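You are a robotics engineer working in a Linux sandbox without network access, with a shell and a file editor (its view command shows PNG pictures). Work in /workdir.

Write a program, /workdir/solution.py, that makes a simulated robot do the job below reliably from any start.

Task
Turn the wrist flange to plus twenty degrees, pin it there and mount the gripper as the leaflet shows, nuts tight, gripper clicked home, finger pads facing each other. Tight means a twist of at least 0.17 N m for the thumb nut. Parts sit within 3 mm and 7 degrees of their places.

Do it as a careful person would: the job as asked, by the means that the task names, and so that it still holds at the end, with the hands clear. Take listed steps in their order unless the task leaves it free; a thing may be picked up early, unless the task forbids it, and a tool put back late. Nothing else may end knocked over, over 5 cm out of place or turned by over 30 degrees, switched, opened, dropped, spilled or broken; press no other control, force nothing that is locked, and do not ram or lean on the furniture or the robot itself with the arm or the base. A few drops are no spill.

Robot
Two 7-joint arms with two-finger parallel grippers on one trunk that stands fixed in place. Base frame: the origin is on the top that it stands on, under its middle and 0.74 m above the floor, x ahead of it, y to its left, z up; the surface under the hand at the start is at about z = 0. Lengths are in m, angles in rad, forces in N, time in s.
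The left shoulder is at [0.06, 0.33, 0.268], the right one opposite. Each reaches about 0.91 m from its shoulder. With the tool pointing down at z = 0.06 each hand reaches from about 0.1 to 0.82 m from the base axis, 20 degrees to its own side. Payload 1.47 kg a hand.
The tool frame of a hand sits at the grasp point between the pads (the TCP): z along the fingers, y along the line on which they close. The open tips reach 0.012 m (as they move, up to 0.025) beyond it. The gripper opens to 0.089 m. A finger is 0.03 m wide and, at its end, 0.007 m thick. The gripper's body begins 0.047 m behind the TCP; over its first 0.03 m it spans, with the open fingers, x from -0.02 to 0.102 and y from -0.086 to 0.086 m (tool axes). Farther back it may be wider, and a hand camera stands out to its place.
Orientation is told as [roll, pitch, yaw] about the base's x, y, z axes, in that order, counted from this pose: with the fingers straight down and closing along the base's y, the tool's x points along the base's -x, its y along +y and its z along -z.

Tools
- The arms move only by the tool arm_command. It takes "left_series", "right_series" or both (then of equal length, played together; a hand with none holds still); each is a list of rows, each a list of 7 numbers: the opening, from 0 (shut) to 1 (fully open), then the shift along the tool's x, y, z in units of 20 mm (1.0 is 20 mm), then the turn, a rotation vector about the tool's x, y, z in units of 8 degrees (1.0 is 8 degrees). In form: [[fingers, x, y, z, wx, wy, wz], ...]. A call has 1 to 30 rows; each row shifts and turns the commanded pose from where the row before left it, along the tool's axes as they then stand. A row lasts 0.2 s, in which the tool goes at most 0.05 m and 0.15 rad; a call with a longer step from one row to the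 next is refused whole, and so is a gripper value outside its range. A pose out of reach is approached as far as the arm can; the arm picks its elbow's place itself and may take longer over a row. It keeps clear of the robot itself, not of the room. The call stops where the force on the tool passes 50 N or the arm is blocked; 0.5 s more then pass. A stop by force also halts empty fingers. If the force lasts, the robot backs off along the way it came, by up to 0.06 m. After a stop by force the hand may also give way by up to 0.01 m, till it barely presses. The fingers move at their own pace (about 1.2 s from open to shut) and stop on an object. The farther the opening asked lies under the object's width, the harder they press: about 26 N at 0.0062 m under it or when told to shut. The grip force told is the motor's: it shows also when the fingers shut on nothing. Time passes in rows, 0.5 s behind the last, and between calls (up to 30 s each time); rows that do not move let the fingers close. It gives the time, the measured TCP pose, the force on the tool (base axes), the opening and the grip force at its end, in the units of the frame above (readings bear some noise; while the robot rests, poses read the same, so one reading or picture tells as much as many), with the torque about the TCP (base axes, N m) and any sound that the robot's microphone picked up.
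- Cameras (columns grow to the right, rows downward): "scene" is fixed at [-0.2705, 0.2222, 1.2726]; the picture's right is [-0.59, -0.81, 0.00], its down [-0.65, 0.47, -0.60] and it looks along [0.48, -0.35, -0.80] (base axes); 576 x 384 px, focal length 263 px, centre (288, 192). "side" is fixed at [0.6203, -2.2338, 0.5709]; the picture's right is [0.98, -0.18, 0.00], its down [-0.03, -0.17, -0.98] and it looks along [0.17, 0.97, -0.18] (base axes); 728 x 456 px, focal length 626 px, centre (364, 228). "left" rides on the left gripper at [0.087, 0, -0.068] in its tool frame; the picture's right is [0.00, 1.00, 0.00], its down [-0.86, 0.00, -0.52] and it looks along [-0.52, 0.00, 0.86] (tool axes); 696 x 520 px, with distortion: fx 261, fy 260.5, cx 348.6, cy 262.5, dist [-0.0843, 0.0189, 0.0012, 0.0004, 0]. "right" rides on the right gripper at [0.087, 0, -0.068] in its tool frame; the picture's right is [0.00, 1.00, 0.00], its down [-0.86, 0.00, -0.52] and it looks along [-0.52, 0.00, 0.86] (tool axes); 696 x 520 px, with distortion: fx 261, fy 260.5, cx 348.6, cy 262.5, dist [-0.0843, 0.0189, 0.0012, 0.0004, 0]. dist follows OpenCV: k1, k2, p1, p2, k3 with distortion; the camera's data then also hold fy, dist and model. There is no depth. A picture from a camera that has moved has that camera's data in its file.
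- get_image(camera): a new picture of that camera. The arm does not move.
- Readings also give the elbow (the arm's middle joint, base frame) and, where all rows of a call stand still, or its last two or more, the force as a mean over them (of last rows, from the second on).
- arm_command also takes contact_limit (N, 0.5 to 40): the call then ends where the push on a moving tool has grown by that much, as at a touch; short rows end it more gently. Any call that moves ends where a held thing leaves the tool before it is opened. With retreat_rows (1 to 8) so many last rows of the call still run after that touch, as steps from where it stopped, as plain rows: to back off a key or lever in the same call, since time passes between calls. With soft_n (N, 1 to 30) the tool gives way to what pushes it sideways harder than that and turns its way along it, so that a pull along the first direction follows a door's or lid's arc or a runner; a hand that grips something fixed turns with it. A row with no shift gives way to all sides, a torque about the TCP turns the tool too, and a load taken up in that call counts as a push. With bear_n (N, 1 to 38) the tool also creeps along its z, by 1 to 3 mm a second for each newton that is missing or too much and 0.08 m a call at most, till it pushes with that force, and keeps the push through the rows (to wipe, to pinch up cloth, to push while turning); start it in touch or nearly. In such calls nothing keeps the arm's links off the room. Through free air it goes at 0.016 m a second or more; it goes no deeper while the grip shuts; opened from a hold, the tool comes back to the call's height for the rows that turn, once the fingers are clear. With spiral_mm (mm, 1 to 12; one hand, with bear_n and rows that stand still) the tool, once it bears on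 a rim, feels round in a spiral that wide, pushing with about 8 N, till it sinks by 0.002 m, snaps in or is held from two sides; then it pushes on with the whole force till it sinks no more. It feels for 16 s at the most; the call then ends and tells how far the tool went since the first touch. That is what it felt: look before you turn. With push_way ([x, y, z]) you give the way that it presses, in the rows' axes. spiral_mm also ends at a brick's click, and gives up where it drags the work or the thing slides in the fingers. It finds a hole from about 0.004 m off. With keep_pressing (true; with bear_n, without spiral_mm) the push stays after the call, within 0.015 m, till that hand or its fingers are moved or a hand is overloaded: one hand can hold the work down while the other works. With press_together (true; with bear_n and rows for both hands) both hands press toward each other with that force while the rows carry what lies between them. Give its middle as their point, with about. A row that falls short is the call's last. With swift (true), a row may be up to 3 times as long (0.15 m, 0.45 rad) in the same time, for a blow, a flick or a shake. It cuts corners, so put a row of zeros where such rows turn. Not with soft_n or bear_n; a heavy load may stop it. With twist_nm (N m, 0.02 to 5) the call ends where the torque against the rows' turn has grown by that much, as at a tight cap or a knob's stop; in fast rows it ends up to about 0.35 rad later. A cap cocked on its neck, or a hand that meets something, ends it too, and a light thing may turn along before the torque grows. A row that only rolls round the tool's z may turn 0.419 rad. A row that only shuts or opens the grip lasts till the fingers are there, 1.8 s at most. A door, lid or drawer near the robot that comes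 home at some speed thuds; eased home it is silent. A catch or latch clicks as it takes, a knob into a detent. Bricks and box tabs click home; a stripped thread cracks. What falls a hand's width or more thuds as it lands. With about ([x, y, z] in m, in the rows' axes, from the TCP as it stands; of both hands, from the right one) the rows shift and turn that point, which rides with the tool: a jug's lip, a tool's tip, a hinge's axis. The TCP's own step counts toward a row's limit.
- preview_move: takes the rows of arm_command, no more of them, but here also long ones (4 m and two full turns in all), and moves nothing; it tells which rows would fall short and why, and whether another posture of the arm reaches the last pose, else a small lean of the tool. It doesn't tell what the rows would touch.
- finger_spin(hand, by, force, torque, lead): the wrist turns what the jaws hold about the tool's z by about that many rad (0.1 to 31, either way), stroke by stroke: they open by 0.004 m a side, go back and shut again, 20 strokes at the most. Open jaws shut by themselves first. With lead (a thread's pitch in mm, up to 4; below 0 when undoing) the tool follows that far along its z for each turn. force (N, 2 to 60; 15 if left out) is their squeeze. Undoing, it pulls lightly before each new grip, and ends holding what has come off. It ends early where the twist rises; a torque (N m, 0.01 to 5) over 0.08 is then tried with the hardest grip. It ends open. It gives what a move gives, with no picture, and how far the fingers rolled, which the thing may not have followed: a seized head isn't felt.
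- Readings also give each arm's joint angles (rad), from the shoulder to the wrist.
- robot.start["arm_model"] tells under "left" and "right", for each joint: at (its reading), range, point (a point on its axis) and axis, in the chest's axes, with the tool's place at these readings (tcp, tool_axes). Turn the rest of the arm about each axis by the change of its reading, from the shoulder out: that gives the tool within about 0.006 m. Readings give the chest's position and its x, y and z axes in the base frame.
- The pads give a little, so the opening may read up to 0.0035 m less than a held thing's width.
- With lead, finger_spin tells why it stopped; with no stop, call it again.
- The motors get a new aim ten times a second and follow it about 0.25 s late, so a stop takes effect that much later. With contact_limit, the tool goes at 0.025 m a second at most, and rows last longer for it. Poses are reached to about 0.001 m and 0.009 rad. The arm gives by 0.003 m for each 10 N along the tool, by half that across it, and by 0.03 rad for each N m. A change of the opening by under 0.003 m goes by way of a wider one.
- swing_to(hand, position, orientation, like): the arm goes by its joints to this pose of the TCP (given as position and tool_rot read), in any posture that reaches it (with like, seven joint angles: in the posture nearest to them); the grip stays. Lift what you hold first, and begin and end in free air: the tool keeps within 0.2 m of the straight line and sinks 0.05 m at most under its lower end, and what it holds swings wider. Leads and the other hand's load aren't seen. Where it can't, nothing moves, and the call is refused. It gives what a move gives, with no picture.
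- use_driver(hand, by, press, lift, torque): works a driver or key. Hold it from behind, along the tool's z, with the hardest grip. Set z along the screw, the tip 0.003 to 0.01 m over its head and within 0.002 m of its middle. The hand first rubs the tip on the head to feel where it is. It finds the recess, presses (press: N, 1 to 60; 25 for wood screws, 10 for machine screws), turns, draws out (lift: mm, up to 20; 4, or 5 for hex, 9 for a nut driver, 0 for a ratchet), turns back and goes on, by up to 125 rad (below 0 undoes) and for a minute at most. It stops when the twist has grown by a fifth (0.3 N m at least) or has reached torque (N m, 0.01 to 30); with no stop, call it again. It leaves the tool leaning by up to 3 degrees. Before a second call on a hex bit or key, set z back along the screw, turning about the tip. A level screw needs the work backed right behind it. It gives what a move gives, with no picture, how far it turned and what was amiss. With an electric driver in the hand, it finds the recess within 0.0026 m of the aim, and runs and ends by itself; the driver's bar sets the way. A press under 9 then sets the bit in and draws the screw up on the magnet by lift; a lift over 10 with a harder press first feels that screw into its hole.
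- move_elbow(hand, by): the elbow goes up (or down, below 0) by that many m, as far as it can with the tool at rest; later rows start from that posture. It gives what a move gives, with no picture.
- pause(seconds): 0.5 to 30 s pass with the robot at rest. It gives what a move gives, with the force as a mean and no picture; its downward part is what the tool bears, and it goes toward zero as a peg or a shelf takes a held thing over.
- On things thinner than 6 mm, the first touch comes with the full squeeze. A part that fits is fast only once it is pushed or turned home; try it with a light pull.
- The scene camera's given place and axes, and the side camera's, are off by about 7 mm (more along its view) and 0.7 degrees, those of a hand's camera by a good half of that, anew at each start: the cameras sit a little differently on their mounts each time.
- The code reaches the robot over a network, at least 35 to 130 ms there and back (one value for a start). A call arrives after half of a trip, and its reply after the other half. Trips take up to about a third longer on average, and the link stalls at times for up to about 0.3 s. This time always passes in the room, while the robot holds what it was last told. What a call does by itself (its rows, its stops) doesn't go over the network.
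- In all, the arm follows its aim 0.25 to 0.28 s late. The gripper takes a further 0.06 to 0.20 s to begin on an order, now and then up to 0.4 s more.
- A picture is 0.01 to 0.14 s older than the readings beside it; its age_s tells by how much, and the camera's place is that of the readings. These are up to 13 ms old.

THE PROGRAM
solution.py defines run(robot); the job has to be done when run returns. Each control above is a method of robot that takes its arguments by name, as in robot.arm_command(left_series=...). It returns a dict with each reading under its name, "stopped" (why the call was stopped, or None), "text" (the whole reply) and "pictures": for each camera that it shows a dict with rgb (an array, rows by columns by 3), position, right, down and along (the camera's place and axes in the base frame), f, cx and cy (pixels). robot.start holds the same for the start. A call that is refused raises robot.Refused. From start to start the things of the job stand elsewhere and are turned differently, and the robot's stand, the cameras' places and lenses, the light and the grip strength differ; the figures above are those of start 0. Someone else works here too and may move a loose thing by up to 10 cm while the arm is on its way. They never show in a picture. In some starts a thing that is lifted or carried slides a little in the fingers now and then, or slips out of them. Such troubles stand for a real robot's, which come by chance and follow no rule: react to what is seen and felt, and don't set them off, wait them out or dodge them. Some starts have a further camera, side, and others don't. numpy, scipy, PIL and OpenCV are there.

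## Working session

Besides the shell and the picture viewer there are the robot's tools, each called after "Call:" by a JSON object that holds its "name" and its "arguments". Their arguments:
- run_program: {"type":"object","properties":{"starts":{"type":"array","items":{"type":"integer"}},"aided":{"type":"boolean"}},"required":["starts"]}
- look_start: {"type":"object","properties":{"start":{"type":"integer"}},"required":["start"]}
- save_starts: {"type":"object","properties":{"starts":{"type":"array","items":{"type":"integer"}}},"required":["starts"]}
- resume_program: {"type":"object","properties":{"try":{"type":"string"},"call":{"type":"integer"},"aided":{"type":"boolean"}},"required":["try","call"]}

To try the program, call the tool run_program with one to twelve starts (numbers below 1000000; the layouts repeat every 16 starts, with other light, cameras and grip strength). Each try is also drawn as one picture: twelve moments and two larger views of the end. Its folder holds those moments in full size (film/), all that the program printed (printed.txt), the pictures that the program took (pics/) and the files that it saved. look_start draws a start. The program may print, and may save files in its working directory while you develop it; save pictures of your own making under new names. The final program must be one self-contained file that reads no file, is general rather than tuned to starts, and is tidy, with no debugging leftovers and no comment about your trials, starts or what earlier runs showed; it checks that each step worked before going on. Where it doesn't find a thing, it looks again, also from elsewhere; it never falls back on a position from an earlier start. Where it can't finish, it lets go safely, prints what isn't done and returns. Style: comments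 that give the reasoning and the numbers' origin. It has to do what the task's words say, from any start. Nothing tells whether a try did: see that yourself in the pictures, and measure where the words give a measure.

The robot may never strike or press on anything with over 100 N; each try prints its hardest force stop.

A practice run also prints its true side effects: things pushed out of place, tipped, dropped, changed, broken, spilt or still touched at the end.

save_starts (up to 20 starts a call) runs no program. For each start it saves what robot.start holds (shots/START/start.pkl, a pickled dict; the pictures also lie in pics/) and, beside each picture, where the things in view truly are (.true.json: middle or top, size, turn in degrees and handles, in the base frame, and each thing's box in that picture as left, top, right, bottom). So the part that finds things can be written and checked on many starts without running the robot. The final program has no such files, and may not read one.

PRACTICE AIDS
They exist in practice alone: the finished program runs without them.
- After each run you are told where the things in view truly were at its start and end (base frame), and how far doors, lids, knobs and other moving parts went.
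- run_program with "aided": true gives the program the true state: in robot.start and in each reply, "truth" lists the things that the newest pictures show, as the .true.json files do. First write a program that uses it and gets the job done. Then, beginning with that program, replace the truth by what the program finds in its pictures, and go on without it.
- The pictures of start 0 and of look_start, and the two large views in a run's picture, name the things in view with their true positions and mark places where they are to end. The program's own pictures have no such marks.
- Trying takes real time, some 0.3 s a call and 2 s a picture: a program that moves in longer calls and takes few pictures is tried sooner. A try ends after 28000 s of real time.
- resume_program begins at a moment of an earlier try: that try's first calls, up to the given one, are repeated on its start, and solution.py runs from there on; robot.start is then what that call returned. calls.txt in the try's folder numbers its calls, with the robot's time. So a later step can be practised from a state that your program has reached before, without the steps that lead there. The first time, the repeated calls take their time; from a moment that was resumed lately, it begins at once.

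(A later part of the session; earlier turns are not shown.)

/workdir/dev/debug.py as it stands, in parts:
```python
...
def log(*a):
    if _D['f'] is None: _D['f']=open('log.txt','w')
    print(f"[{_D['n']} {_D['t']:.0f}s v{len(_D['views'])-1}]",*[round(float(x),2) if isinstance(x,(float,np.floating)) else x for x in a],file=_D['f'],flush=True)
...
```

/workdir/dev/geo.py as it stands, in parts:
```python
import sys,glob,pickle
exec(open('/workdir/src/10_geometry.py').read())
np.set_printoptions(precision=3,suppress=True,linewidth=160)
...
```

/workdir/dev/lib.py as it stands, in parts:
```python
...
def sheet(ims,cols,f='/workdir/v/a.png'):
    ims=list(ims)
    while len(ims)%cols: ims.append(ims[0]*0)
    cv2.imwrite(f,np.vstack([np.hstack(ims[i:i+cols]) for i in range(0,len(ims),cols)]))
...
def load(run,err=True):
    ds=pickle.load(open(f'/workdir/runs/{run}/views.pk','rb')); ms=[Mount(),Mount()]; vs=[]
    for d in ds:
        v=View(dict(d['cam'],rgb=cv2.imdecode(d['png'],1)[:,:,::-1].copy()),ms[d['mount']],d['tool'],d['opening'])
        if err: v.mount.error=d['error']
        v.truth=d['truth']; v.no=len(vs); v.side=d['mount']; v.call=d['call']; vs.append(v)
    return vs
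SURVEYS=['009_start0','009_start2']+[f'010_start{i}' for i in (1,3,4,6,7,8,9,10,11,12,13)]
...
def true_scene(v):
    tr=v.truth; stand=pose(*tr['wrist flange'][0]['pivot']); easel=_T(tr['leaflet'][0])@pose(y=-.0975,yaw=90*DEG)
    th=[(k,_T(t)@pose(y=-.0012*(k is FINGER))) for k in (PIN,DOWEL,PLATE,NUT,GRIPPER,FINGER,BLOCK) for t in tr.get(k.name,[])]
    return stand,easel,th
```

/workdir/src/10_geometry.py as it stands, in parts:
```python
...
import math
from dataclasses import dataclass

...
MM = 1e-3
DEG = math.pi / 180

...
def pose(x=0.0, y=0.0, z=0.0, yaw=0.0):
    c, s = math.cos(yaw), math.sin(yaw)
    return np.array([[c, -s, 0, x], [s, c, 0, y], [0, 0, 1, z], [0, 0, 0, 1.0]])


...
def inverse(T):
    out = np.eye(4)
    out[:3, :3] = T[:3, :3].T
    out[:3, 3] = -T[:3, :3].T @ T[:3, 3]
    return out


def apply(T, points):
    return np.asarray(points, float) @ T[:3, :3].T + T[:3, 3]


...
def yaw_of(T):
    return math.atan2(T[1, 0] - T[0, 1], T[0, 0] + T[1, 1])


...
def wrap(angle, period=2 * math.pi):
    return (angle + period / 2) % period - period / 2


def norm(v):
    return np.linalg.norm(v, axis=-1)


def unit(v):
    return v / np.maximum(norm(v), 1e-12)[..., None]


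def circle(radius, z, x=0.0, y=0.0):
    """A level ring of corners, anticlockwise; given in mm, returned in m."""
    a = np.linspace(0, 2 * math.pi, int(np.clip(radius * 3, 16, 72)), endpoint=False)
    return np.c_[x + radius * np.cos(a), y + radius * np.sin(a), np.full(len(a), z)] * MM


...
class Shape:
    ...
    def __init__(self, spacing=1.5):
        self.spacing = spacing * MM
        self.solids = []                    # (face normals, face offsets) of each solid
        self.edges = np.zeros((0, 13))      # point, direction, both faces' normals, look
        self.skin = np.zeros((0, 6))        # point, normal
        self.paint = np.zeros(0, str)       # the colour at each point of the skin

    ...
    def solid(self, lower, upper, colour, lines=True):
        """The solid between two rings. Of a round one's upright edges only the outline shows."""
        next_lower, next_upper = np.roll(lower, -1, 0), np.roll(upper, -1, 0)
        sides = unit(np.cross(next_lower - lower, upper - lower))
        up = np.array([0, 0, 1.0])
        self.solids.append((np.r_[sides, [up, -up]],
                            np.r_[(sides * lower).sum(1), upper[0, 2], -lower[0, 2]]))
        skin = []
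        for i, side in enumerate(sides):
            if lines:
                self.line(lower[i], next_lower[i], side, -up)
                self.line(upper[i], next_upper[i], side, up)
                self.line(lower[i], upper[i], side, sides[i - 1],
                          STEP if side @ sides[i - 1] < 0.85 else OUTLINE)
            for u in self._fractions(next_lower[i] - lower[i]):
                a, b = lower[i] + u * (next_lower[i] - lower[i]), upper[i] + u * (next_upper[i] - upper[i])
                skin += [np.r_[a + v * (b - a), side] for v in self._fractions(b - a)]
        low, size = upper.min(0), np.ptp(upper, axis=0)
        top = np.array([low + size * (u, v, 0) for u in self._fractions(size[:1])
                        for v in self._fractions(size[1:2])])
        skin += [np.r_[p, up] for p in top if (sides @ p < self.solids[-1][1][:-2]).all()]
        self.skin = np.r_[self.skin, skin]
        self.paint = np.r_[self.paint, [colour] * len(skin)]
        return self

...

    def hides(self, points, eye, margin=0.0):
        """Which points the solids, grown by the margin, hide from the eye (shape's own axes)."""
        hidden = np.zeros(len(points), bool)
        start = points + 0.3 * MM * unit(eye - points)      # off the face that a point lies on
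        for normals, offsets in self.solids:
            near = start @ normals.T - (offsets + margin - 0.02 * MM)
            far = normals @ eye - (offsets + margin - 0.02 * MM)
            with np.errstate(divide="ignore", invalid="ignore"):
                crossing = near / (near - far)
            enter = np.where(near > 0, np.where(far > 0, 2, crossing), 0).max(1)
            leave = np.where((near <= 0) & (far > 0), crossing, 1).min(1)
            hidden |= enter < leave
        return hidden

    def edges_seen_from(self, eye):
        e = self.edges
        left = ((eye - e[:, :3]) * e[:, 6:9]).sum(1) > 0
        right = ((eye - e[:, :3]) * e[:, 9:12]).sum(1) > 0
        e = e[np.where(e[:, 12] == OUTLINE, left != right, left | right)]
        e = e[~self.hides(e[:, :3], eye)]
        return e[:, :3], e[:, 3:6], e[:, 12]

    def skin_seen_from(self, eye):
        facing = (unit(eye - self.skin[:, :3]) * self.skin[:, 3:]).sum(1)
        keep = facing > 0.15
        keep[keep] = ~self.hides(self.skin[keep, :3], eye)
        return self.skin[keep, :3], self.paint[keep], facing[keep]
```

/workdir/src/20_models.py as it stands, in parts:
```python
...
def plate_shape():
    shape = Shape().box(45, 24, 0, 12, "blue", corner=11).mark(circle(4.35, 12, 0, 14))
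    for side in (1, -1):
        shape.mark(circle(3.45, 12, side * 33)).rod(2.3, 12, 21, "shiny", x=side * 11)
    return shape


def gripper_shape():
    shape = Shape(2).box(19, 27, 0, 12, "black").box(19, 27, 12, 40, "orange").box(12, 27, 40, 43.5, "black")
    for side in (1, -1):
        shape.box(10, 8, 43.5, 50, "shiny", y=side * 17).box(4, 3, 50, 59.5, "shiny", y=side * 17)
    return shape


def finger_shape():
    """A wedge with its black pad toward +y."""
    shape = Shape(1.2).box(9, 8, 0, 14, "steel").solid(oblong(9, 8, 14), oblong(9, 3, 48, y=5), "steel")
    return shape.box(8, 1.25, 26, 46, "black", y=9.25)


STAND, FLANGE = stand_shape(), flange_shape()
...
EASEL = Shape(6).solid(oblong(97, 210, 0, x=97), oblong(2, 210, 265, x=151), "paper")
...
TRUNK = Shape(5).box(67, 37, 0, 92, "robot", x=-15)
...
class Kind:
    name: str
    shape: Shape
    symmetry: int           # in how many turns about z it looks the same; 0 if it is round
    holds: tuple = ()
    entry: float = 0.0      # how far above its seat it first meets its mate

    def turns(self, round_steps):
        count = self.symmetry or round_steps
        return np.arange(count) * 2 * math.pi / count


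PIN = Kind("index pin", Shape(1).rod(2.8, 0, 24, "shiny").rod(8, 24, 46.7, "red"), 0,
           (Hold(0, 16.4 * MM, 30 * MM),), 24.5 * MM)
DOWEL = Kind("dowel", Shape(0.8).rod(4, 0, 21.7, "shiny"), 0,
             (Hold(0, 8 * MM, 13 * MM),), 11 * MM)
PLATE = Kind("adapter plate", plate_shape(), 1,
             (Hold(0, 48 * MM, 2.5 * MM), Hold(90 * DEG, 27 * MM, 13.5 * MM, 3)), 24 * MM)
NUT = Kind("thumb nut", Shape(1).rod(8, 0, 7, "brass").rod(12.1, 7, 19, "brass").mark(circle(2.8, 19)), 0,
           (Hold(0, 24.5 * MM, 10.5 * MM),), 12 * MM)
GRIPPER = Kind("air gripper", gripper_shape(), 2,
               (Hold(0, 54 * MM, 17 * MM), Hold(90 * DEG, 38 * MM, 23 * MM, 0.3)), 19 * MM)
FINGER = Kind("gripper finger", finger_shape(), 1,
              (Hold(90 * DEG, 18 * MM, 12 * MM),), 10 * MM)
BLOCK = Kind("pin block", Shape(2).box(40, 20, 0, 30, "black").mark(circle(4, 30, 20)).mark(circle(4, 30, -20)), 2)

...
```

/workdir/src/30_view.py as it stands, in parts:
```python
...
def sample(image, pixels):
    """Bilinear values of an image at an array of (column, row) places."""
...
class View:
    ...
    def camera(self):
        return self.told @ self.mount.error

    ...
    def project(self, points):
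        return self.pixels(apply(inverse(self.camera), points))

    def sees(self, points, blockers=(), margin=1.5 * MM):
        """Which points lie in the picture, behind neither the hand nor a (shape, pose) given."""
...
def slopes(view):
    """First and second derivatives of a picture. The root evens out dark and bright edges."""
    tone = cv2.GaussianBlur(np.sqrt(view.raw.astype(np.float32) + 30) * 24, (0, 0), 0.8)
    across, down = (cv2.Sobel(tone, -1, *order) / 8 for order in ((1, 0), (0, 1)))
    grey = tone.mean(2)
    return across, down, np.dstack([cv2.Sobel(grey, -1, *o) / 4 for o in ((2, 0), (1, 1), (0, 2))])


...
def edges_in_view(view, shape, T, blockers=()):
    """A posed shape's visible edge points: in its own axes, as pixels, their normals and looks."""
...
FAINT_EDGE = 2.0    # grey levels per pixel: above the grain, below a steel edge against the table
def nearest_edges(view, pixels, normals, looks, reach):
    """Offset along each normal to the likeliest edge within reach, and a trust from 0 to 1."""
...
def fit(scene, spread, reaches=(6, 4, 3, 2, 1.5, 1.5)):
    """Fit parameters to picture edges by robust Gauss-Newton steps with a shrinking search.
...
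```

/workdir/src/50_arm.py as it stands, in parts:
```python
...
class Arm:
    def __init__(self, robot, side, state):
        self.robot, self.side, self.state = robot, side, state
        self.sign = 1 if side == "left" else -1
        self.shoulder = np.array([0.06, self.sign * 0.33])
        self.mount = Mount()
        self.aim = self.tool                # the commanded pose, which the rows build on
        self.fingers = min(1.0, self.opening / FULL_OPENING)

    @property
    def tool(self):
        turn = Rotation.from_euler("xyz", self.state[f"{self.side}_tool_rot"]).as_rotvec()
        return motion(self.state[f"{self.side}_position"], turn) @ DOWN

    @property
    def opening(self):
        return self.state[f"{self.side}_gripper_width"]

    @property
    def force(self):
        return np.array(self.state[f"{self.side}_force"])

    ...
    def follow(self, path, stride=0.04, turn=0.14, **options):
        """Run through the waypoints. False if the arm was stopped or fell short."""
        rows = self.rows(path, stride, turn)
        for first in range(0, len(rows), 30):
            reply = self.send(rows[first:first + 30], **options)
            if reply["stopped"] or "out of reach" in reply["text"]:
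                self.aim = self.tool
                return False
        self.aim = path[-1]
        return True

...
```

View /workdir/v/a.png

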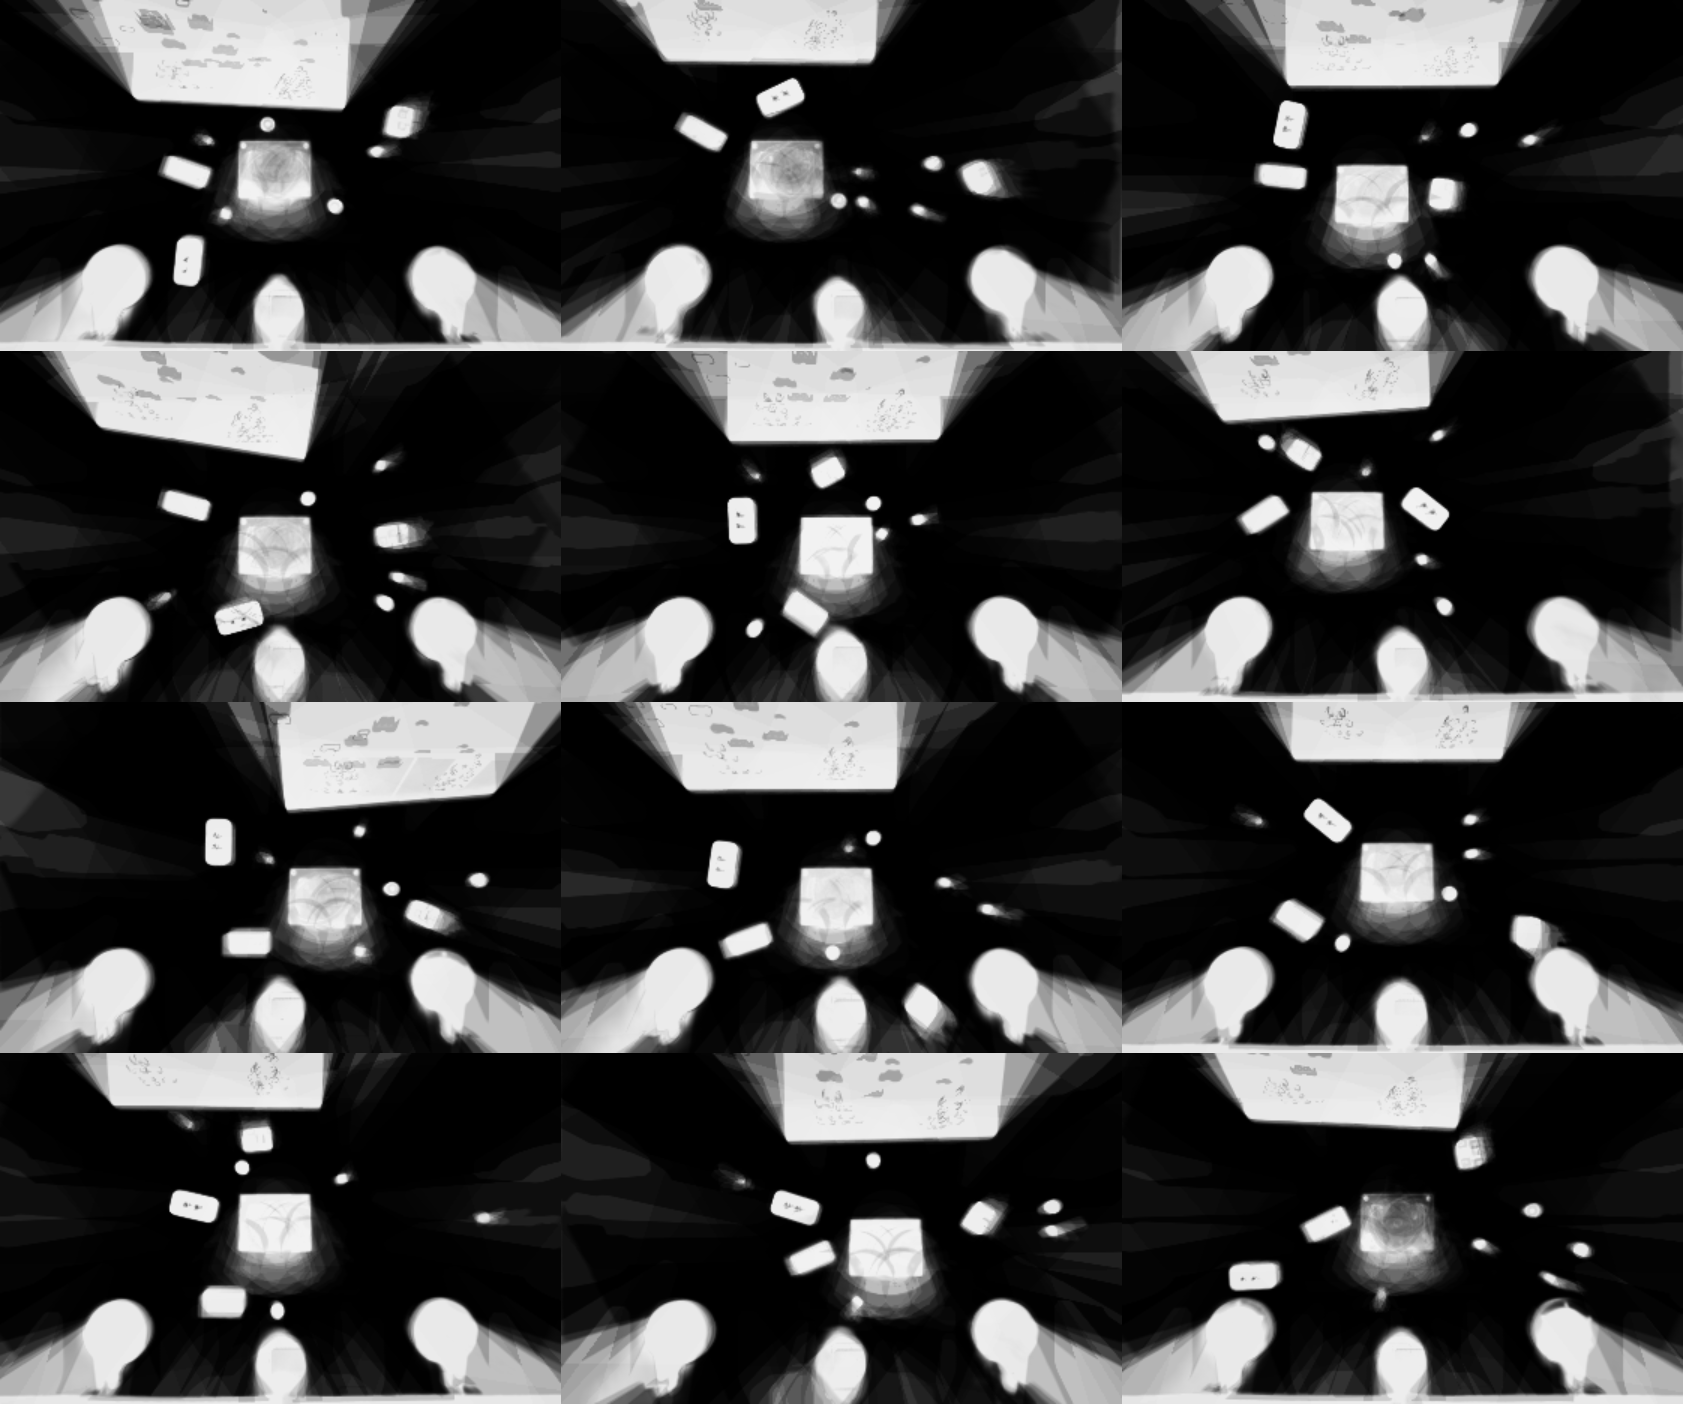

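```bash
cd /workdir; python3 - <<'EOF'
import re
p='src/10_geometry.py'; s=open(p).read()
s=s.replace('''        self.solids = []                    # (face normals, face offsets) of each solid''','''        self.solids = []                    # face normals, face offsets, middle and radius of each''')
s=s.replace('''        self.solids.append((np.r_[sides, [up, -up]],
                            np.r_[(sides * lower).sum(1), upper[0, 2], -lower[0, 2]]))
''','''        corners = np.r_[lower, upper]
        self.solids.append((np.r_[sides, [up, -up]], np.r_[(sides * lower).sum(1), upper[0, 2], -lower[0, 2]],
                            corners.mean(0), norm(corners - corners.mean(0)).max()))
        self.corners = np.r_[self.corners, corners]
''')
s=s.replace('''        self.edges = np.zeros((0, 13)) ''','''        self.corners = np.zeros((0, 3))
        self.edges = np.zeros((0, 13)) ''')
a=s.index('    def hides('); b=s.index('    def edges_seen_from')
s=s[:a]+'''    def contains(self, points, margin=0.0):
        return np.any([(points @ normals.T < offsets + margin).all(-1) for normals, offsets, *_ in self.solids], 0)

    def hides(self, points, eye, margin=0.0):
        """Which points the solids, grown by the margin, hide from the eye (shape's own axes)."""
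        hidden = np.zeros(len(points), bool)
        rays = unit(points - eye)
        start = points - 0.3 * MM * rays                    # off the face that a point lies on
        for normals, offsets, middle, radius in self.solids:
            close = norm(middle - eye) ** 2 - (rays @ (middle - eye)) ** 2 < (radius + 2 * margin) ** 2
            if close.any():
                near = start[close] @ normals.T - (offsets + margin - 0.02 * MM)
                far = normals @ eye - (offsets + margin - 0.02 * MM)
                with np.errstate(divide="ignore", invalid="ignore"):
                    crossing = near / (near - far)
                enter = np.where(near > 0, np.where(far > 0, 2, crossing), 0).max(1)
                leave = np.where((near <= 0) & (far > 0), crossing, 1).min(1)
                hidden[close] |= enter < leave
        return hidden

'''+s[b:]
s=s.replace('''def circle(''','''def ramp(value, low, high):
    return np.clip((value - low) / (high - low), 0, 1)


def circle(''',1)
open(p,'w').write(s)

p='src/20_models.py'; s=open(p).read()
s=s.replace('''    holds: tuple = ()
''','''    key: tuple              # the colour that gives it away, and a point (mm) within that colour
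    holds: tuple = ()
''')
s=s.replace('''"red"), 0,\n''','''"red"), 0, ("red", 0, 0, 35),\n''')
s=s.replace('''21.7, "shiny"), 0,\n''','''21.7, "shiny"), 0, ("shiny", 0, 0, 11),\n''')
s=s.replace('''plate_shape(), 1,\n''','''plate_shape(), 1, ("blue", 0, 0, 9),\n''')
s=s.replace('''circle(2.8, 19)), 0,\n''','''circle(2.8, 19)), 0, ("brass", 0, 0, 15),\n''')
s=s.replace('''gripper_shape(), 2,\n''','''gripper_shape(), 2, ("orange", 0, 0, 28),\n''')
s=s.replace('''finger_shape(), 1,\n''','''finger_shape(), 1, ("steel", 0, 0, 13),\n''')
s=s.replace('''circle(4, 30, -20)), 2)''','''circle(4, 30, -20)), 2, ("black", 0, 0, 20))
DISC = Kind("wrist flange", FLANGE, 1, ("orange", -53, 0, 105))
LEAFLET = Kind("leaflet", EASEL, 1, ("paper", 30, 0, 4))''')
open(p,'w').write(s)
EOF
cat > src/40_find.py <<'EOF'


# --------------------------------------------------------------------------------------------
# Finding things
# --------------------------------------------------------------------------------------------

CELL = 3 * MM
# The table within the arms' reach, as a grid of points.
GROUND = np.stack(np.meshgrid(np.arange(-0.07, 0.68, CELL), np.arange(-0.6, 0.6, CELL), 0, indexing="ij"), -1)[:, :, 0]


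@functools.lru_cache(maxsize=24)
def tints(view):
    """How much bluer, greener and lighter than the table each pixel is, as logarithms.
    Measuring against the table takes out the camera's exposure and colour cast."""
    red, green, blue = cv2.split(np.log(cv2.GaussianBlur(view.raw.astype(np.float32), (0, 0), 0.8) + 15))
    tint = np.dstack([blue - red, green - (red + blue) / 2, (red + green + blue) / 3])
    points = GROUND[::4, ::4].reshape(-1, 3)
    table = sample(tint, view.project(points[view.sees(points)]))
    # Of all large faces in view the table is the bluest: paper, steel and floor are warmer.
    return tint - np.median(table[table[:, 0] > np.percentile(table[:, 0], 85) - 0.12], 0)


def shows(colour, tint):
    """From 0 to 1, how well tints pass for a colour; "any" stands for all but the table's."""
    blue, green, light = np.moveaxis(tint, -1, 0)
    hue = green / np.maximum(-blue, 0.1)    # about -0.35 for red, -0.05 for orange, 0.2 for brass
    if colour == "red":
        return ramp(-blue, 0.35, 0.65) * ramp(-hue, 0.16, 0.26)
    if colour == "orange":
        return ramp(-blue, 0.45, 0.75) * ramp(hue, -0.26, -0.16) * ramp(hue, 0.24, 0.1)
    if colour == "blue":
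        return ramp(blue, 0.15, 0.35)
    if colour == "black":
        return ramp(-light, 0.1, 0.55) * ramp(abs(blue + 0.15), 0.5, 0.3)
    foreign = np.max([ramp(abs(blue), 0.07, 0.18), ramp(abs(green), 0.05, 0.12),
                      ramp(-light, 0.4, 0.7), ramp(light, 0.28, 0.45)], 0)
    if colour == "brass":                   # its glare is nearly white
        return np.maximum(ramp(-blue, 0.33, 0.55) * ramp(hue, 0.02, 0.1), 0.6 * foreign * ramp(light, 0.15, 0.4))
    if colour == "paper":
        return ramp(-blue, 0.12, 0.25) * ramp(light, -0.3, -0.1)
    if colour in ("steel", "shiny"):
        grey = foreign * ramp(abs(blue + 0.2), 0.35, 0.22)
        return grey * ramp(light, -0.9, -0.45) if colour == "steel" else grey
    return foreign


def likeness(shape, T, views, blockers, reach=1.5):
    """From 0 to 1, how well the pictures show the shape at that pose, by colours and by edges.
    None if it lies out of their sight."""
    colours, edges = [], []
    for view in views:
        points, paint, facing = shape.skin_seen_from(apply(inverse(T), view.camera[:3, 3]))
        weights = facing * view.sees(apply(T, points), blockers)
        if weights.sum() > 0.4 * facing.sum():
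            tint = sample(tints(view), view.project(apply(T, points)))
            colours.append(sum(shows(colour, tint[paint == colour]) @ weights[paint == colour]
                               for colour in set(paint)) / weights.sum())
            offsets, trusts = nearest_edges(view, *edges_in_view(view, shape, T, blockers)[1:], reach)
            edges += list(trusts * np.exp(-(offsets / reach) ** 2))
    return math.sqrt(np.mean(colours) * np.mean(edges)) if edges else None


def slide_to_edges(shape, T, views, blockers, reaches=(5, 4, 3, 2, 1.5, 1.5), turn=10 * DEG):
    """The pose, shifted and turned on what it rests on, that the pictures' edges confirm best."""
    middle = apply(T, shape.corners.mean(0))

    def moved(x):
        return pose(*(middle + (x[0], x[1], 0)), x[2]) @ pose(*-middle) @ T

    x, _ = fit(lambda x: [(view, shape, moved(x), blockers) for view in views], [5 * MM, 5 * MM, turn], reaches)
    return moved(x)


def plan_view(views, height, colour, blockers):
    """Two maps of the level at that height: in what share of the pictures each cell shows
    something other than the table, and the colour. Only what truly lies there does so in all."""
    points = GROUND.reshape(-1, 3) + (0, 0, height)
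    totals = np.zeros((3, len(points)), np.float32)
    for view in views:
        seen = view.sees(points, blockers, 3 * MM)
        tint = sample(tints(view), view.project(points[seen]))
        totals[:, seen] += [shows("any", tint), shows(colour, tint), np.ones(len(tint))]
    return (totals[:2] / (totals[2] + 0.7)).reshape(2, *GROUND.shape[:2])


def footprint_matches(kind, rest, views, blockers, count):
    """Where the thing's cross-section fits the plan view: for the best few places, a pose for
    each turn about the vertical."""
    colour, key = kind.key[0], apply(rest, np.array(kind.key[1:]) * MM)
    occupied, coloured = plan_view(views, key[2], colour, blockers)
    centred = pose(-key[0], -key[1]) @ rest
    radius = norm(apply(centred, kind.shape.corners)[:, :2]).max()
    span = np.arange(-round(radius / CELL) - 4, round(radius / CELL) + 5) * CELL
    patch = np.stack(np.meshgrid(span, span, key[2], indexing="ij"), -1)[:, :, 0]
    # Turns that move the rim by about two cells; a round thing on its end needs only one.
    symmetry = kind.symmetry if abs(rest[2, 2]) > 0.999 else 1
    yaws = np.arange(0, 2 * math.pi / symmetry, min(2 * CELL / radius, 15 * DEG)) if symmetry else [0.0]
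    scores = []
    for yaw in yaws:
        inside = kind.shape.contains(apply(inverse(pose(yaw=yaw) @ centred), patch))
        around = ndimage.binary_dilation(inside, iterations=4) & ~ndimage.binary_dilation(inside)
        core = inside & (norm(patch[..., :2]) < 12 * MM)
        scores.append(cv2.filter2D(occupied, -1, inside / inside.sum() - around / around.sum())
                      + cv2.filter2D(coloured, -1, core / core.sum()))
    best = np.max(scores, 0)
    for _ in range(count):
        distance = norm(GROUND - GROUND.reshape(-1, 3)[best.argmax()])
        near = np.nonzero(distance < 2.5 * CELL)
        yield [pose(*GROUND[near][score[near].argmax()], yaw) @ centred
               for yaw, score in zip(yaws, scores) if score[near].max() > best.max() - 0.15]
        best[distance < max(radius, 15 * MM)] = -1


def search(kind, rests, views, blockers, count=4):
    """The likeliest poses of a kind of thing, the best first, as (likeness, pose)."""
    found = []
    for rest in rests:
        for poses in footprint_matches(kind, rest, views, blockers, count):
            key = apply(poses[0], np.array(kind.key[1:]) * MM)
            close = sorted((view for view in views if view.sees(key[None], blockers)[0]),
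                           key=lambda view: norm(view.camera[:3, 3] - key))[:6]
            poses.sort(key=lambda T: -(likeness(kind.shape, T, close, blockers, 3) or 0))
            poses = [slide_to_edges(kind.shape, T, close, blockers) for T in poses[:3] if close]
            found += sorted(((likeness(kind.shape, T, close, blockers) or 0, T) for T in poses), key=first)[-1:]
    return sorted(found, key=first, reverse=True)
EOF
sed -i 's/^from dataclasses import dataclass/import operator\nfrom dataclasses import dataclass/; s/^DEG = math.pi \/ 180/DEG = math.pi \/ 180\nfirst = operator.itemgetter(0)/' src/10_geometry.py
sed -i 's/for first in range(0, len(rows), 30)/for begin in range(0, len(rows), 30)/; s/rows\[first:first + 30\]/rows[begin:begin + 30]/' src/50_arm.py
cat > /tmp/c.py <<'EOF'
exec(open('/workdir/dev/lib.py').read())
cv2.setNumThreads(1)
def err(k,T,true):
    e=[(norm((T-U)[:2,3])/MM, wrap(yaw_of(T)-yaw_of(U),2*math.pi/k.symmetry)/DEG if k.symmetry else 0) for U in true]
    return '%.1f/%.0f'%min(e)
for run in SURVEYS[int(sys.argv[1])::2]:
    vs=load(run,False)[:20]; stand,easel,th=true_scene(vs[19]); t0=time.time(); out=[]
    bl=[(TRUNK,np.eye(4))]
    for k,U in ((DISC,stand),(LEAFLET,easel)):
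        f=search(k,[np.eye(4)],vs[:6],bl,2); out.append(k.name[-6:]+' '+' '.join('%.2f(%s)'%(s,err(k,T,[U])) for s,T in f))
    vs=load(run)[:20]; t1=time.time()
    bl+=[(STAND,stand),(FLANGE,stand),(EASEL,easel)]
    for k,n in ((PLATE,1),(GRIPPER,1),(BLOCK,1),(PIN,1),(NUT,2),(FINGER,2)):
        f=search(k,[np.eye(4)],vs,bl); out.append(k.name[-6:]+' '+' '.join('%.2f(%s)'%(s,err(k,T,[U for k2,U in th if k2 is k])) for s,T in f[:n])+' >%.2f'%(f[n][0] if len(f)>n else 0))
        bl+=[(k.shape,T) for s,T in f[:n]]
    print(run[4:],'%.0f+%.0fs'%(t1-t0,time.time()-t1),' | '.join(out),flush=True)
EOF
export OMP_NUM_THREADS=1; python3 /tmp/c.py 0 & python3 /tmp/c.py 1; wait
```

```text
start0 24+62s flange 0.74(3.6/0) 0.16(459.2/-126) | eaflet 0.68(5.4/0) 0.34(299.4/-58) |  plate 0.87(2.3/0) >0.40 | ripper 0.39(10.8/6) >0.18 |  block 0.88(2.4/-1) >0.43 | ex pin 0.81(1.2/0) >0.81 | mb nut 0.84(0.7/0) 0.69(0.3/0) >0.43 | finger 0.73(0.7/-1) 0.49(170.7/-162) >0.49
start2 24+63s flange 0.63(3.5/-1) 0.12(281.8/-6) | eaflet 0.65(4.4/-1) 0.34(295.6/-63) |  plate 0.79(0.3/-0) >0.37 | ripper 0.34(13.7/33) >0.12 |  block 0.50(15.5/0) >0.32 | ex pin 0.63(1.8/0) >0.61 | mb nut 0.77(1.8/0) 0.58(1.8/0) >0.39 | finger 0.58(0.5/4) 0.52(99.1/-34) >0.47
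start1 22+50s flange 0.15(342.0/61) 0.10(366.2/66) | eaflet 0.59(11.5/-1) 0.15(264.4/-73) |  plate 0.90(1.5/0) >0.40 | ripper 0.28(11.4/-47) >0.26 |  block 0.59(16.0/-0) >0.50 | ex pin 0.81(1.7/0) >0.25 | mb nut 0.84(0.4/0) 0.75(0.2/0) >0.39 | finger 0.81(0.2/1) 0.45(99.7/-135) >0.41
start3 19+53s flange 0.77(2.2/0) 0.10(385.7/56) | eaflet 0.70(2.5/-0) 0.37(293.2/-26) |  plate 0.88(0.5/0) >0.42 | ripper 0.32(25.8/-1) >0.30 |  block 0.63(14.6/-0) >0.47 | ex pin 0.77(1.4/0) >0.77 | mb nut 0.79(1.9/0) 0.74(1.1/0) >0.70 | finger 0.79(0.2/2) 0.78(0.4/1) >0.50
start6 19+45s flange 0.67(2.9/-0) 0.11(396.7/108) | eaflet 0.67(1.9/-1) 0.39(319.7/-74) |  plate 0.84(0.3/-0) >0.28 | ripper 0.22(21.5/-23) >0.12 |  block 0.78(0.7/0) >0.36 | ex pin 0.75(1.3/0) >0.26 | mb nut 0.79(0.9/0) 0.79(0.9/0) >0.66 | finger 0.72(1.1/0) 0.48(186.6/166) >0.43
start4 22+48s flange 0.63(3.0/2) 0.11(391.9/58) | eaflet 0.52(16.8/-1) 0.18(243.8/-110) |  plate 0.89(1.1/0) >0.40 | ripper 0.28(11.4/33) >0.24 |  block 0.89(1.0/-0) >0.52 | ex pin 0.78(0.9/0) >0.77 | mb nut 0.81(0.9/0) 0.81(0.9/0) >0.76 | finger 0.78(0.3/0) 0.47(122.3/124) >0.47
start7 21+46s flange 0.73(7.4/1) 0.10(480.6/104) | eaflet 0.45(23.0/-11) 0.21(327.9/-90) |  plate 0.89(0.8/-0) >0.37 | ripper 0.32(21.2/-1) >0.32 |  block 0.89(0.6/-0) >0.29 | ex pin 0.83(0.2/0) >0.21 | mb nut 0.75(0.9/0) 0.75(0.5/0) >0.74 | finger 0.73(1.0/-1) 0.48(64.4/101) >0.46
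start8 21+51s flange 0.65(5.5/1) 0.10(403.6/68) | eaflet 0.54(5.8/-0) 0.38(325.5/-59) |  plate 0.83(0.7/-1) >0.35 | ripper 0.38(14.4/88) >0.36 |  block 0.56(25.0/-0) >0.55 | ex pin 0.84(1.0/0) >0.28 | mb nut 0.76(0.5/0) 0.73(0.9/0) >0.38 | finger 0.70(1.0/1) 0.68(1.6/2) >0.52
start10 19+45s flange 0.65(4.7/6) 0.16(457.2/-125) | eaflet 0.50(51.2/1) 0.14(211.8/176) |  plate 0.87(1.0/0) >0.37 | ripper 0.30(10.5/-31) >0.20 |  block 0.87(0.9/-0) >0.43 | ex pin 0.74(2.3/0) >0.74 | mb nut 0.81(0.7/0) 0.73(0.6/0) >0.73 | finger 0.48(129.7/80) 0.47(140.4/80) >0.45
start9 18+49s flange 0.77(5.0/-0) 0.11(426.9/58) | eaflet 0.54(55.1/-1) 0.17(297.2/-54) |  plate 0.86(0.3/0) >0.37 | ripper 0.40(13.5/-2) >0.40 |  block 0.84(0.6/-1) >0.24 | ex pin 0.74(0.1/0) >0.74 | mb nut 0.83(0.6/0) 0.83(0.6/0) >0.79 | finger 0.66(0.3/0) 0.65(1.7/1) >0.45
start12 18+52s flange 0.61(2.7/-0) 0.16(483.6/-163) | eaflet 0.53(1.6/-0) 0.33(309.1/-48) |  plate 0.53(9.8/0) >0.42 | ripper 0.35(10.6/19) >0.22 |  block 0.83(1.1/-1) >0.50 | ex pin 0.77(0.3/0) >0.76 | mb nut 0.76(0.9/0) 0.76(0.9/0) >0.67 | finger 0.69(2.3/1) 0.66(1.1/7) >0.43
start11 21+53s flange 0.71(8.5/1) 0.10(346.9/-99) | eaflet 0.75(1.5/0) 0.18(263.5/-107) |  plate 0.83(2.0/-1) >0.38 | ripper 0.28(18.3/39) >0.27 |  block 0.59(11.5/0) >0.53 | ex pin 0.77(1.8/0) >0.77 | mb nut 0.75(1.5/0) 0.74(1.7/0) >0.74 | finger 0.71(0.2/1) 0.44(157.0/46) >0.44
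start13 21+40s flange 0.64(1.7/6) 0.18(435.6/-120) | eaflet 0.37(243.1/-55) 0.14(156.0/168) |  plate 0.87(1.5/0) >0.37 | ripper 0.29(10.8/46) >0.20 |  block 0.87(0.9/-0) >0.32 | ex pin 0.78(0.9/0) >0.33 | mb nut 0.80(0.2/0) 0.80(0.8/0) >0.43 | finger 0.75(0.5/-0) 0.50(274.5/-61) >0.50
```

```bash
cd /workdir; python3 - <<'EOF'
p='src/40_find.py'; s=open(p).read()
a=s.index('def plan_view(')
s=s[:a]+'''def plan_view(views, height, colour, blockers):
    """A map of the level at that height: how consistently the pictures show each cell in the
    colour, and as something other than the table. Only what truly lies there does so in all."""
    points = GROUND + (0, 0, height)
    totals = np.zeros((3, *GROUND.shape[:2]), np.float32)
    for view in views:
        coarse = points[::2, ::2]
        seen = view.sees(coarse.reshape(-1, 3), blockers, 4 * MM).reshape(coarse.shape[:2])
        seen = seen.repeat(2, 0).repeat(2, 1)[:len(points), :points.shape[1]]
        tint = sample(tints(view), view.project(points[seen]))
        totals[:, seen] += [shows("any", tint), shows(colour, tint), np.ones(len(tint))]
    occupied, coloured = totals[:2] / (totals[2] + 0.7)
    return occupied ** 2 * coloured


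@functools.lru_cache(maxsize=12)
def edge_maps(view):
    """For eight directions, whether an edge runs that way within a pixel or two (0 to 255)."""
    across, down, _ = slopes(view)
    maps = []
    for angle in np.arange(8) * math.pi / 8:
        c, s = math.cos(angle), math.sin(angle)
        strength = np.maximum(norm(across * c + down * s) - norm(down * c - across * s), 0)
        maps.append(cv2.GaussianBlur(255 * strength ** 2 / (strength ** 2 + 12 * FAINT_EDGE ** 2), (0, 0), 1))
    return np.array(maps, np.uint8)


def rough_likeness(shape, T, shifts, views):
    """A quick likeness, from a few points of the shape, for each of many level shifts of it."""
    colours, edges = np.zeros((2, len(shifts)))
    for view in views:
        def shifted(points):
            at = view.project(apply(T, points)[:, None] + np.eye(3, k=-1) * MM)
            return at[:, :1] + shifts / MM @ (at[:, 1:] - at[:, :1])

        eye = apply(inverse(T), view.camera[:3, 3])
        points, paint, facing = (a[::len(a) // 50 + 1] for a in shape.skin_seen_from(eye))
        tint = sample(tints(view), shifted(points))
        colours += sum(facing[paint == c] @ shows(c, tint[paint == c]) for c in set(paint)) / facing.sum()
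        points, directions, _ = (a[::len(a) // 70 + 1] for a in shape.edges_seen_from(eye))
        along = view.project(apply(T, points + MM * directions)) - view.project(apply(T, points))
        sector = np.round(np.arctan2(along[:, :1], -along[:, 1:]) * 8 / math.pi).astype(int) % 8
        at = np.clip(shifted(points) + 0.5, 0, view.size - 1).astype(int)
        edges += edge_maps(view)[sector, at[..., 1], at[..., 0]].mean(0)
    return colours * edges


def best_pose(kind, rest, place, views, blockers):
    """The likeliest pose, with its likeness, of a thing whose key point is near the place."""
    views = sorted((view for view in views if view.sees(place[None], blockers)[0]),
                   key=lambda view: norm(view.camera[:3, 3] - place))[:6]
    centred = pose(*-apply(rest, kind.key_point)[:2]) @ rest
    radius = norm(apply(centred, kind.shape.corners)[:, :2]).max()
    span = np.arange(-8, 9) * min(3 * MM, radius / 7)
    shifts = np.array(list(itertools.product(span, span)))
    # Turns that move the rim by 6 mm at most; a round thing on its end needs only one.
    symmetry = kind.symmetry if abs(rest[2, 2]) > 0.999 else 1
    guesses = []
    for yaw in np.arange(0, 2 * math.pi / symmetry, min(6 * MM / radius, 15 * DEG)) if symmetry else [0.0]:
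        T = pose(*place[:2], 0, yaw) @ centred
        scores = rough_likeness(kind.shape, T, shifts, views)
        guesses.append((scores.max(), pose(*shifts[scores.argmax()]) @ T))
    poses = [slide_to_edges(kind.shape, T, views, blockers) for _, T in sorted(guesses, key=first)[-3:] if views]
    return max([(0, rest)] + [(likeness(kind.shape, T, views, blockers) or 0, T) for T in poses], key=first)


def search(kind, rests, views, blockers, count):
    """Yields (likeness, pose) for the few blobs in the plan view that suit the kind best."""
    for rest in rests:
        height = apply(rest, kind.key_point)[2]
        blobs = cv2.GaussianBlur(plan_view(views, height, kind.key[0], blockers), (0, 0), 1.2)
        size = 2 * norm(kind.shape.corners - kind.key_point).max()
        blobs = ndimage.white_tophat(blobs, round(size / CELL))     # drops what is wider than the thing
        for _ in range(count):
            if blobs.max() < 0.08:
                break
            place = GROUND.reshape(-1, 3)[blobs.argmax()]
            near = norm(GROUND - place) < 0.6 * size
            own = ndimage.binary_propagation(blobs == blobs.max(), mask=near & (blobs > 0.6 * blobs.max()))
            yield best_pose(kind, rest, GROUND[own].mean(0) + (0, 0, height), views, blockers)
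            blobs[ndimage.binary_dilation(own, iterations=3)] = 0


def find_easel(views, blockers):
    """The easel's pose, from the straight edge, as long as it is wide, where its paper begins."""
    paper = np.sqrt(plan_view(views, 4 * MM, "paper", blockers))
    span = np.arange(-60, 61) * CELL
    patch = np.stack(np.meshgrid(span, span, 0, indexing="ij"), -1)[:, :, 0]
    guesses = []
    for yaw in np.arange(-60, 61) * DEG:
        x, y, _ = np.moveaxis(apply(pose(yaw=-yaw), patch), -1, 0)
        step = cv2.filter2D(paper, -1, np.clip(x / CELL, -1, 1) * np.exp(-(x / 0.02) ** 2) * (abs(y) < 0.21))
        guesses.append((step.max(), pose(*GROUND.reshape(-1, 3)[step.argmax()], yaw)))
    return slide_to_edges(EASEL, max(guesses, key=first)[1], views, blockers, (8, 5, 3), 2 * DEG)
'''
s=s.replace('CELL = 3 * MM','CELL = 4 * MM')
open(p,'w').write(s)
p='src/20_models.py'; s=open(p).read()
s=s.replace('''\nLEAFLET = Kind("leaflet", EASEL, 1, ("paper", 30, 0, 4))''','')
s=s.replace('''    def turns(self, round_steps):''','''    @property
    def key_point(self):
        return np.array(self.key[1:]) * MM

    def turns(self, round_steps):''')
open(p,'w').write(s)
EOF
cat > /tmp/c.py <<'EOF'
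exec(open('/workdir/dev/lib.py').read())
cv2.setNumThreads(1)
def err(k,T,true):
    e=[(norm((T-U)[:2,3])/MM, wrap(yaw_of(T)-yaw_of(U),2*math.pi/k.symmetry)/DEG if k.symmetry else 0) for U in true]
    return '%.1f/%.0f'%min(e)
for run in SURVEYS[int(sys.argv[1])::int(sys.argv[2])]:
    vs=load(run,False)[:20]; stand,easel,th=true_scene(vs[19]); t0=time.time(); out=[]
    bl=[(TRUNK,np.eye(4))]
    for k,U in ((DISC,stand),):
        f=search(k,[np.eye(4)],vs[:6],bl,2); out.append(k.name[-6:]+' '+' '.join('%.2f(%s)'%(s,err(k,T,[U])) for s,T in f))
    vs=load(run)[:20]; t1=time.time()
    bl+=[(STAND,stand),(FLANGE,stand)]
    out.append('easel '+err(DISC,find_easel(vs,bl),[easel])); bl+=[(EASEL,easel)]
    for k,n in ((PLATE,1),(GRIPPER,1),(BLOCK,1),(PIN,1),(NUT,2),(FINGER,2)):
        f=list(search(k,[np.eye(4)],vs,bl,n+1)); out.append(k.name[-6:]+' '+' '.join('%.2f(%s)'%(s,err(k,T,[U for k2,U in th if k2 is k])) for s,T in f))
        bl+=[(k.shape,T) for s,T in sorted(f,key=first)[-n:]]
    print(run[9:],'%.0f+%.0fs'%(t1-t0,time.time()-t1),'|'.join(out),flush=True)
EOF
export OMP_NUM_THREADS=1; python3 /tmp/c.py 0 2 & python3 /tmp/c.py 1 2; wait; python3 -m cProfile -s tottime /tmp/c.py 0 20 | head -22 | cut -c1-150
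```

```text
0 7+20s flange 0.73(3.7/0) 0.26(315.0/-28)|easel 2.6/0| plate 0.87(2.3/0) 0.53(21.9/0)|ripper 0.68(1.9/1) 0.21(585.3/-79)| block 0.88(2.4/-1) 0.43(291.7/16)|ex pin 0.81(1.1/0) 0.20(182.0/0)|mb nut 0.84(0.7/0) 0.68(0.3/0) 0.41(84.8/0)|finger 0.00(219.8/105) 0.53(139.7/-76) 0.73(0.7/-1)
2 10+20s flange 0.67(3.5/0) 0.27(399.3/-27)|easel 6.6/-0| plate 0.79(0.3/-0) 0.51(13.2/180)|ripper 0.64(4.6/-1) 0.18(484.5/88)| block 0.71(3.8/-1) 0.54(15.5/0)|ex pin 0.65(2.7/0) 0.22(243.0/0)|mb nut 0.77(1.9/0) 0.58(1.8/0) 0.40(112.9/0)|finger 0.00(220.9/-11) 0.45(218.2/81) 0.55(237.1/76)
1 4+14s flange 0.10(304.9/66) 0.64(2.1/-0)|easel 3.2/0| plate 0.90(1.5/0) 0.54(22.8/-180)|ripper 0.78(0.6/0) 0.28(511.3/-34)| block 0.88(0.8/-0) 0.41(323.8/64)|ex pin 0.81(1.6/0) 0.25(130.2/0)|mb nut 0.74(0.3/0) 0.84(0.6/0) 0.38(155.9/0)|finger 0.00(115.1/-134) 0.81(0.2/1) 0.40(256.0/31)
3 3+16s flange 0.77(2.2/0) 0.11(336.4/57)|easel 9.4/-0| plate 0.88(0.5/0) 0.58(21.7/0)|ripper 0.78(1.2/0) 0.77(1.1/0)| block 0.89(1.0/-0) 0.45(492.3/15)|ex pin 0.77(1.4/0) 0.14(346.3/0)|mb nut 0.79(1.9/0) 0.70(0.7/0) 0.29(392.2/0)|finger 0.00(290.4/-173) 0.79(0.2/2) 0.78(0.4/1)
4 4+18s flange 0.63(7.6/1) 0.10(399.6/82)|easel 2.5/-0| plate 0.89(1.1/0) 0.53(16.3/0)|ripper 0.79(0.8/1) 0.79(0.8/1)| block 0.89(1.0/-0) 0.63(28.1/90)|ex pin 0.77(0.9/0) 0.21(271.3/0)|mb nut 0.81(0.9/0) 0.76(0.4/0) 0.41(42.4/0)|finger 0.00(266.9/33) 0.78(0.3/0) 0.40(136.7/48)
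6 6+19s flange 0.71(4.3/1) 0.24(387.8/-37)|easel 4.3/0| plate 0.84(0.3/-0) 0.51(21.9/-180)|ripper 0.68(0.9/1) 0.20(501.2/33)| block 0.78(0.7/0) 0.36(362.7/-36)|ex pin 0.74(1.4/0) 0.23(145.1/0)|mb nut 0.79(0.9/0) 0.67(1.4/0) 0.40(248.1/0)|finger 0.00(206.6/77) 0.42(230.7/80) 0.56(99.6/82)
7 5+15s flange 0.73(7.0/1) 0.14(436.6/38)|easel 8.7/-0| plate 0.89(0.8/-0) 0.52(21.1/-180)|ripper 0.75(1.4/0) 0.76(1.4/0)| block 0.89(0.6/-0) 0.37(115.8/0)|ex pin 0.83(0.2/0) 0.21(368.6/0)|mb nut 0.75(0.9/0) 0.74(0.5/0) 0.36(90.0/0)|finger 0.00(200.9/99) 0.00(200.9/99) 0.61(160.1/-169)
8 5+15s flange 0.65(5.3/1) 0.10(361.5/56)|easel 1.9/0| plate 0.83(0.7/-1) 0.50(16.2/-1)|ripper 0.72(1.1/-1) 0.72(1.1/-1)| block 0.85(1.3/-0) 0.61(13.3/-0)|ex pin 0.84(1.0/0) 0.23(136.1/0)|mb nut 0.76(0.5/0) 0.73(0.8/0) 0.39(73.8/0)|finger 0.00(330.7/-59) 0.68(6.5/0) 0.00(330.7/-59)
9 5+19s flange 0.77(5.2/-0) 0.29(416.5/-79)|easel 2.3/-0| plate 0.86(0.3/0) 0.87(0.2/-0)|ripper 0.75(0.2/1) 0.23(437.4/-86)| block 0.83(1.3/-1) 0.57(15.1/-0)|ex pin 0.74(0.1/0) 0.24(395.5/0)|mb nut 0.83(0.7/0) 0.79(0.3/0) 0.36(98.4/0)|finger 0.67(0.4/0) 0.00(347.1/-104) 0.47(212.3/73)
10 5+17s flange 0.70(5.7/1) 0.26(313.7/-33)|easel 3.0/0| plate 0.87(1.0/0) 0.53(21.6/-180)|ripper 0.77(1.8/-0) 0.21(539.6/-6)| block 0.87(0.9/-0) 0.60(16.6/-0)|ex pin 0.74(2.3/0) 0.21(161.3/0)|mb nut 0.73(0.6/0) 0.80(0.7/0) 0.37(140.0/0)|finger 0.00(388.3/-10) 0.47(193.2/5) 0.69(144.0/86)
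11 4+19s flange 0.11(421.8/41) 0.71(8.5/1)|easel 2.7/0| plate 0.83(2.0/-1) 0.48(12.8/179)|ripper 0.72(1.1/0) 0.71(1.1/0)| block 0.84(1.5/0) 0.36(174.8/-25)|ex pin 0.77(1.9/0) 0.21(412.5/0)|mb nut 0.78(1.4/0) 0.74(1.7/0) 0.36(153.8/0)|finger 0.00(126.9/-44) 0.00(126.9/-44) 0.71(1.6/-2)
12 7+22s flange 0.59(5.2/1) 0.25(302.4/-21)|easel 5.8/1| plate 0.77(1.5/-1) 0.53(14.5/-180)|ripper 0.70(1.3/1) 0.24(544.8/80)| block 0.83(1.0/-1) 0.43(274.1/-29)|ex pin 0.77(0.3/0) 0.20(348.2/0)|mb nut 0.76(0.9/0) 0.67(1.5/0) 0.37(210.9/0)|finger 0.69(2.3/1) 0.66(1.0/8) 0.53(139.6/-10)
13 6+17s flange 0.71(6.4/0) 0.28(269.8/-27)|easel 2.8/-0| plate 0.87(1.5/0) 0.54(15.6/-180)|ripper 0.80(0.6/-1) 0.25(573.3/-39)| block 0.87(0.9/-0) 0.39(114.1/-6)|ex pin 0.77(1.0/0) 0.23(405.1/0)|mb nut 0.80(0.2/0) 0.80(0.8/0) 0.40(239.3/0)|finger 0.75(0.5/-0) 0.59(308.7/-78) 0.00(425.3/-152)
0 7+20s flange 0.73(3.7/0) 0.26(315.0/-28)|easel 2.6/0| plate 0.87(2.3/0) 0.53(21.9/0)|ripper 0.68(1.9/1) 0.21(585.3/-79)| block 0.88(2.4/-1) 0.43(291
         4650361 function calls (4634269 primitive calls) in 29.216 seconds

   Ordered by: internal time

   ncalls  tottime  percall  cumtime  percall filename:lineno(function)
   282625    5.421    0.000    5.421    0.000 {method 'reduce' of 'numpy.ufunc' objects}
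    20357    4.551    0.000    7.632    0.000 10_geometry.py:158(hides)
       21    1.076    0.051    4.285    0.204 40_find.py:90(edge_maps)
   115126    1.052    0.000    4.385    0.000 _linalg.py:2623(norm)
    18018    1.042    0.000    1.317    0.000 30_view.py:55(pixels)
     5611    0.939    0.000    0.939    0.000 {remap}
      465    0.888    0.002   13.375    0.029 40_find.py:102(rough_likeness)
       78    0.833    0.011    0.833    0.011 {imdecode}
     4476    0.830    0.000    1.352    0.000 40_find.py:106(shifted)
    37183    0.802    0.000    1.034    0.000 _index_tricks_impl.py:344(__getitem__)
    67964    0.748    0.000    0.773    0.000 10_geometry.py:41(apply)
      121    0.655    0.005    0.655    0.005 {filter2D}
    22363    0.531    0.000    0.532    0.000 _methods.py:98(_clip)
     3672    0.447    0.000    2.926    0.001 10_geometry.py:175(edges_seen_from)
      274    0.429    0.002    0.429    0.002 {GaussianBlur}
     2096    0.390    0.000    4.750    0.002 30_view.py:68(sees)
```

```bash
cd /workdir; python3 - <<'EOF'
p='src/40_find.py'; s=open(p).read()
s=s.replace('''        seen = seen.repeat(2, 0).repeat(2, 1)[:len(points), :points.shape[1]]
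''','''        seen = ndimage.minimum_filter(seen.repeat(2, 0).repeat(2, 1), 2, origin=-1)[:len(points), :points.shape[1]]
''')
open(p,'w').write(s)
p='src/10_geometry.py'; s=open(p).read()
s=s.replace('return np.linalg.norm(v, axis=-1)','return np.sqrt(np.einsum("...i,...i", v, v))')
open(p,'w').write(s)
EOF
cat > /tmp/d.py <<'EOF'
exec(open('/workdir/dev/lib.py').read())
ims=[]
for run in [SURVEYS[i] for i in (0,1,2,4,5,6,7,9,12)]:
    vs=load(run)[:20]; stand,easel,th=true_scene(vs[19])
    bl=[(TRUNK,np.eye(4)),(STAND,stand),(FLANGE,stand),(EASEL,easel)]+[(k.shape,T) for k,T in th if k is not FINGER]
    m=plan_view(vs,.013,'steel',bl)
    im=cv2.cvtColor(cv2.resize((m*255).astype(np.uint8),None,fx=2,fy=2),cv2.COLOR_GRAY2BGR)
    for k,T in th:
        if k is FINGER: cv2.circle(im,(int((T[1,3]+.6)/CELL*2+1),int((T[0,3]+.07)/CELL*2+1)),12,(0,255,0))
    ims.append(im[::-1,::-1])
sheet(ims,3)
EOF
python3 /tmp/d.py
```

```text
(no output)
```

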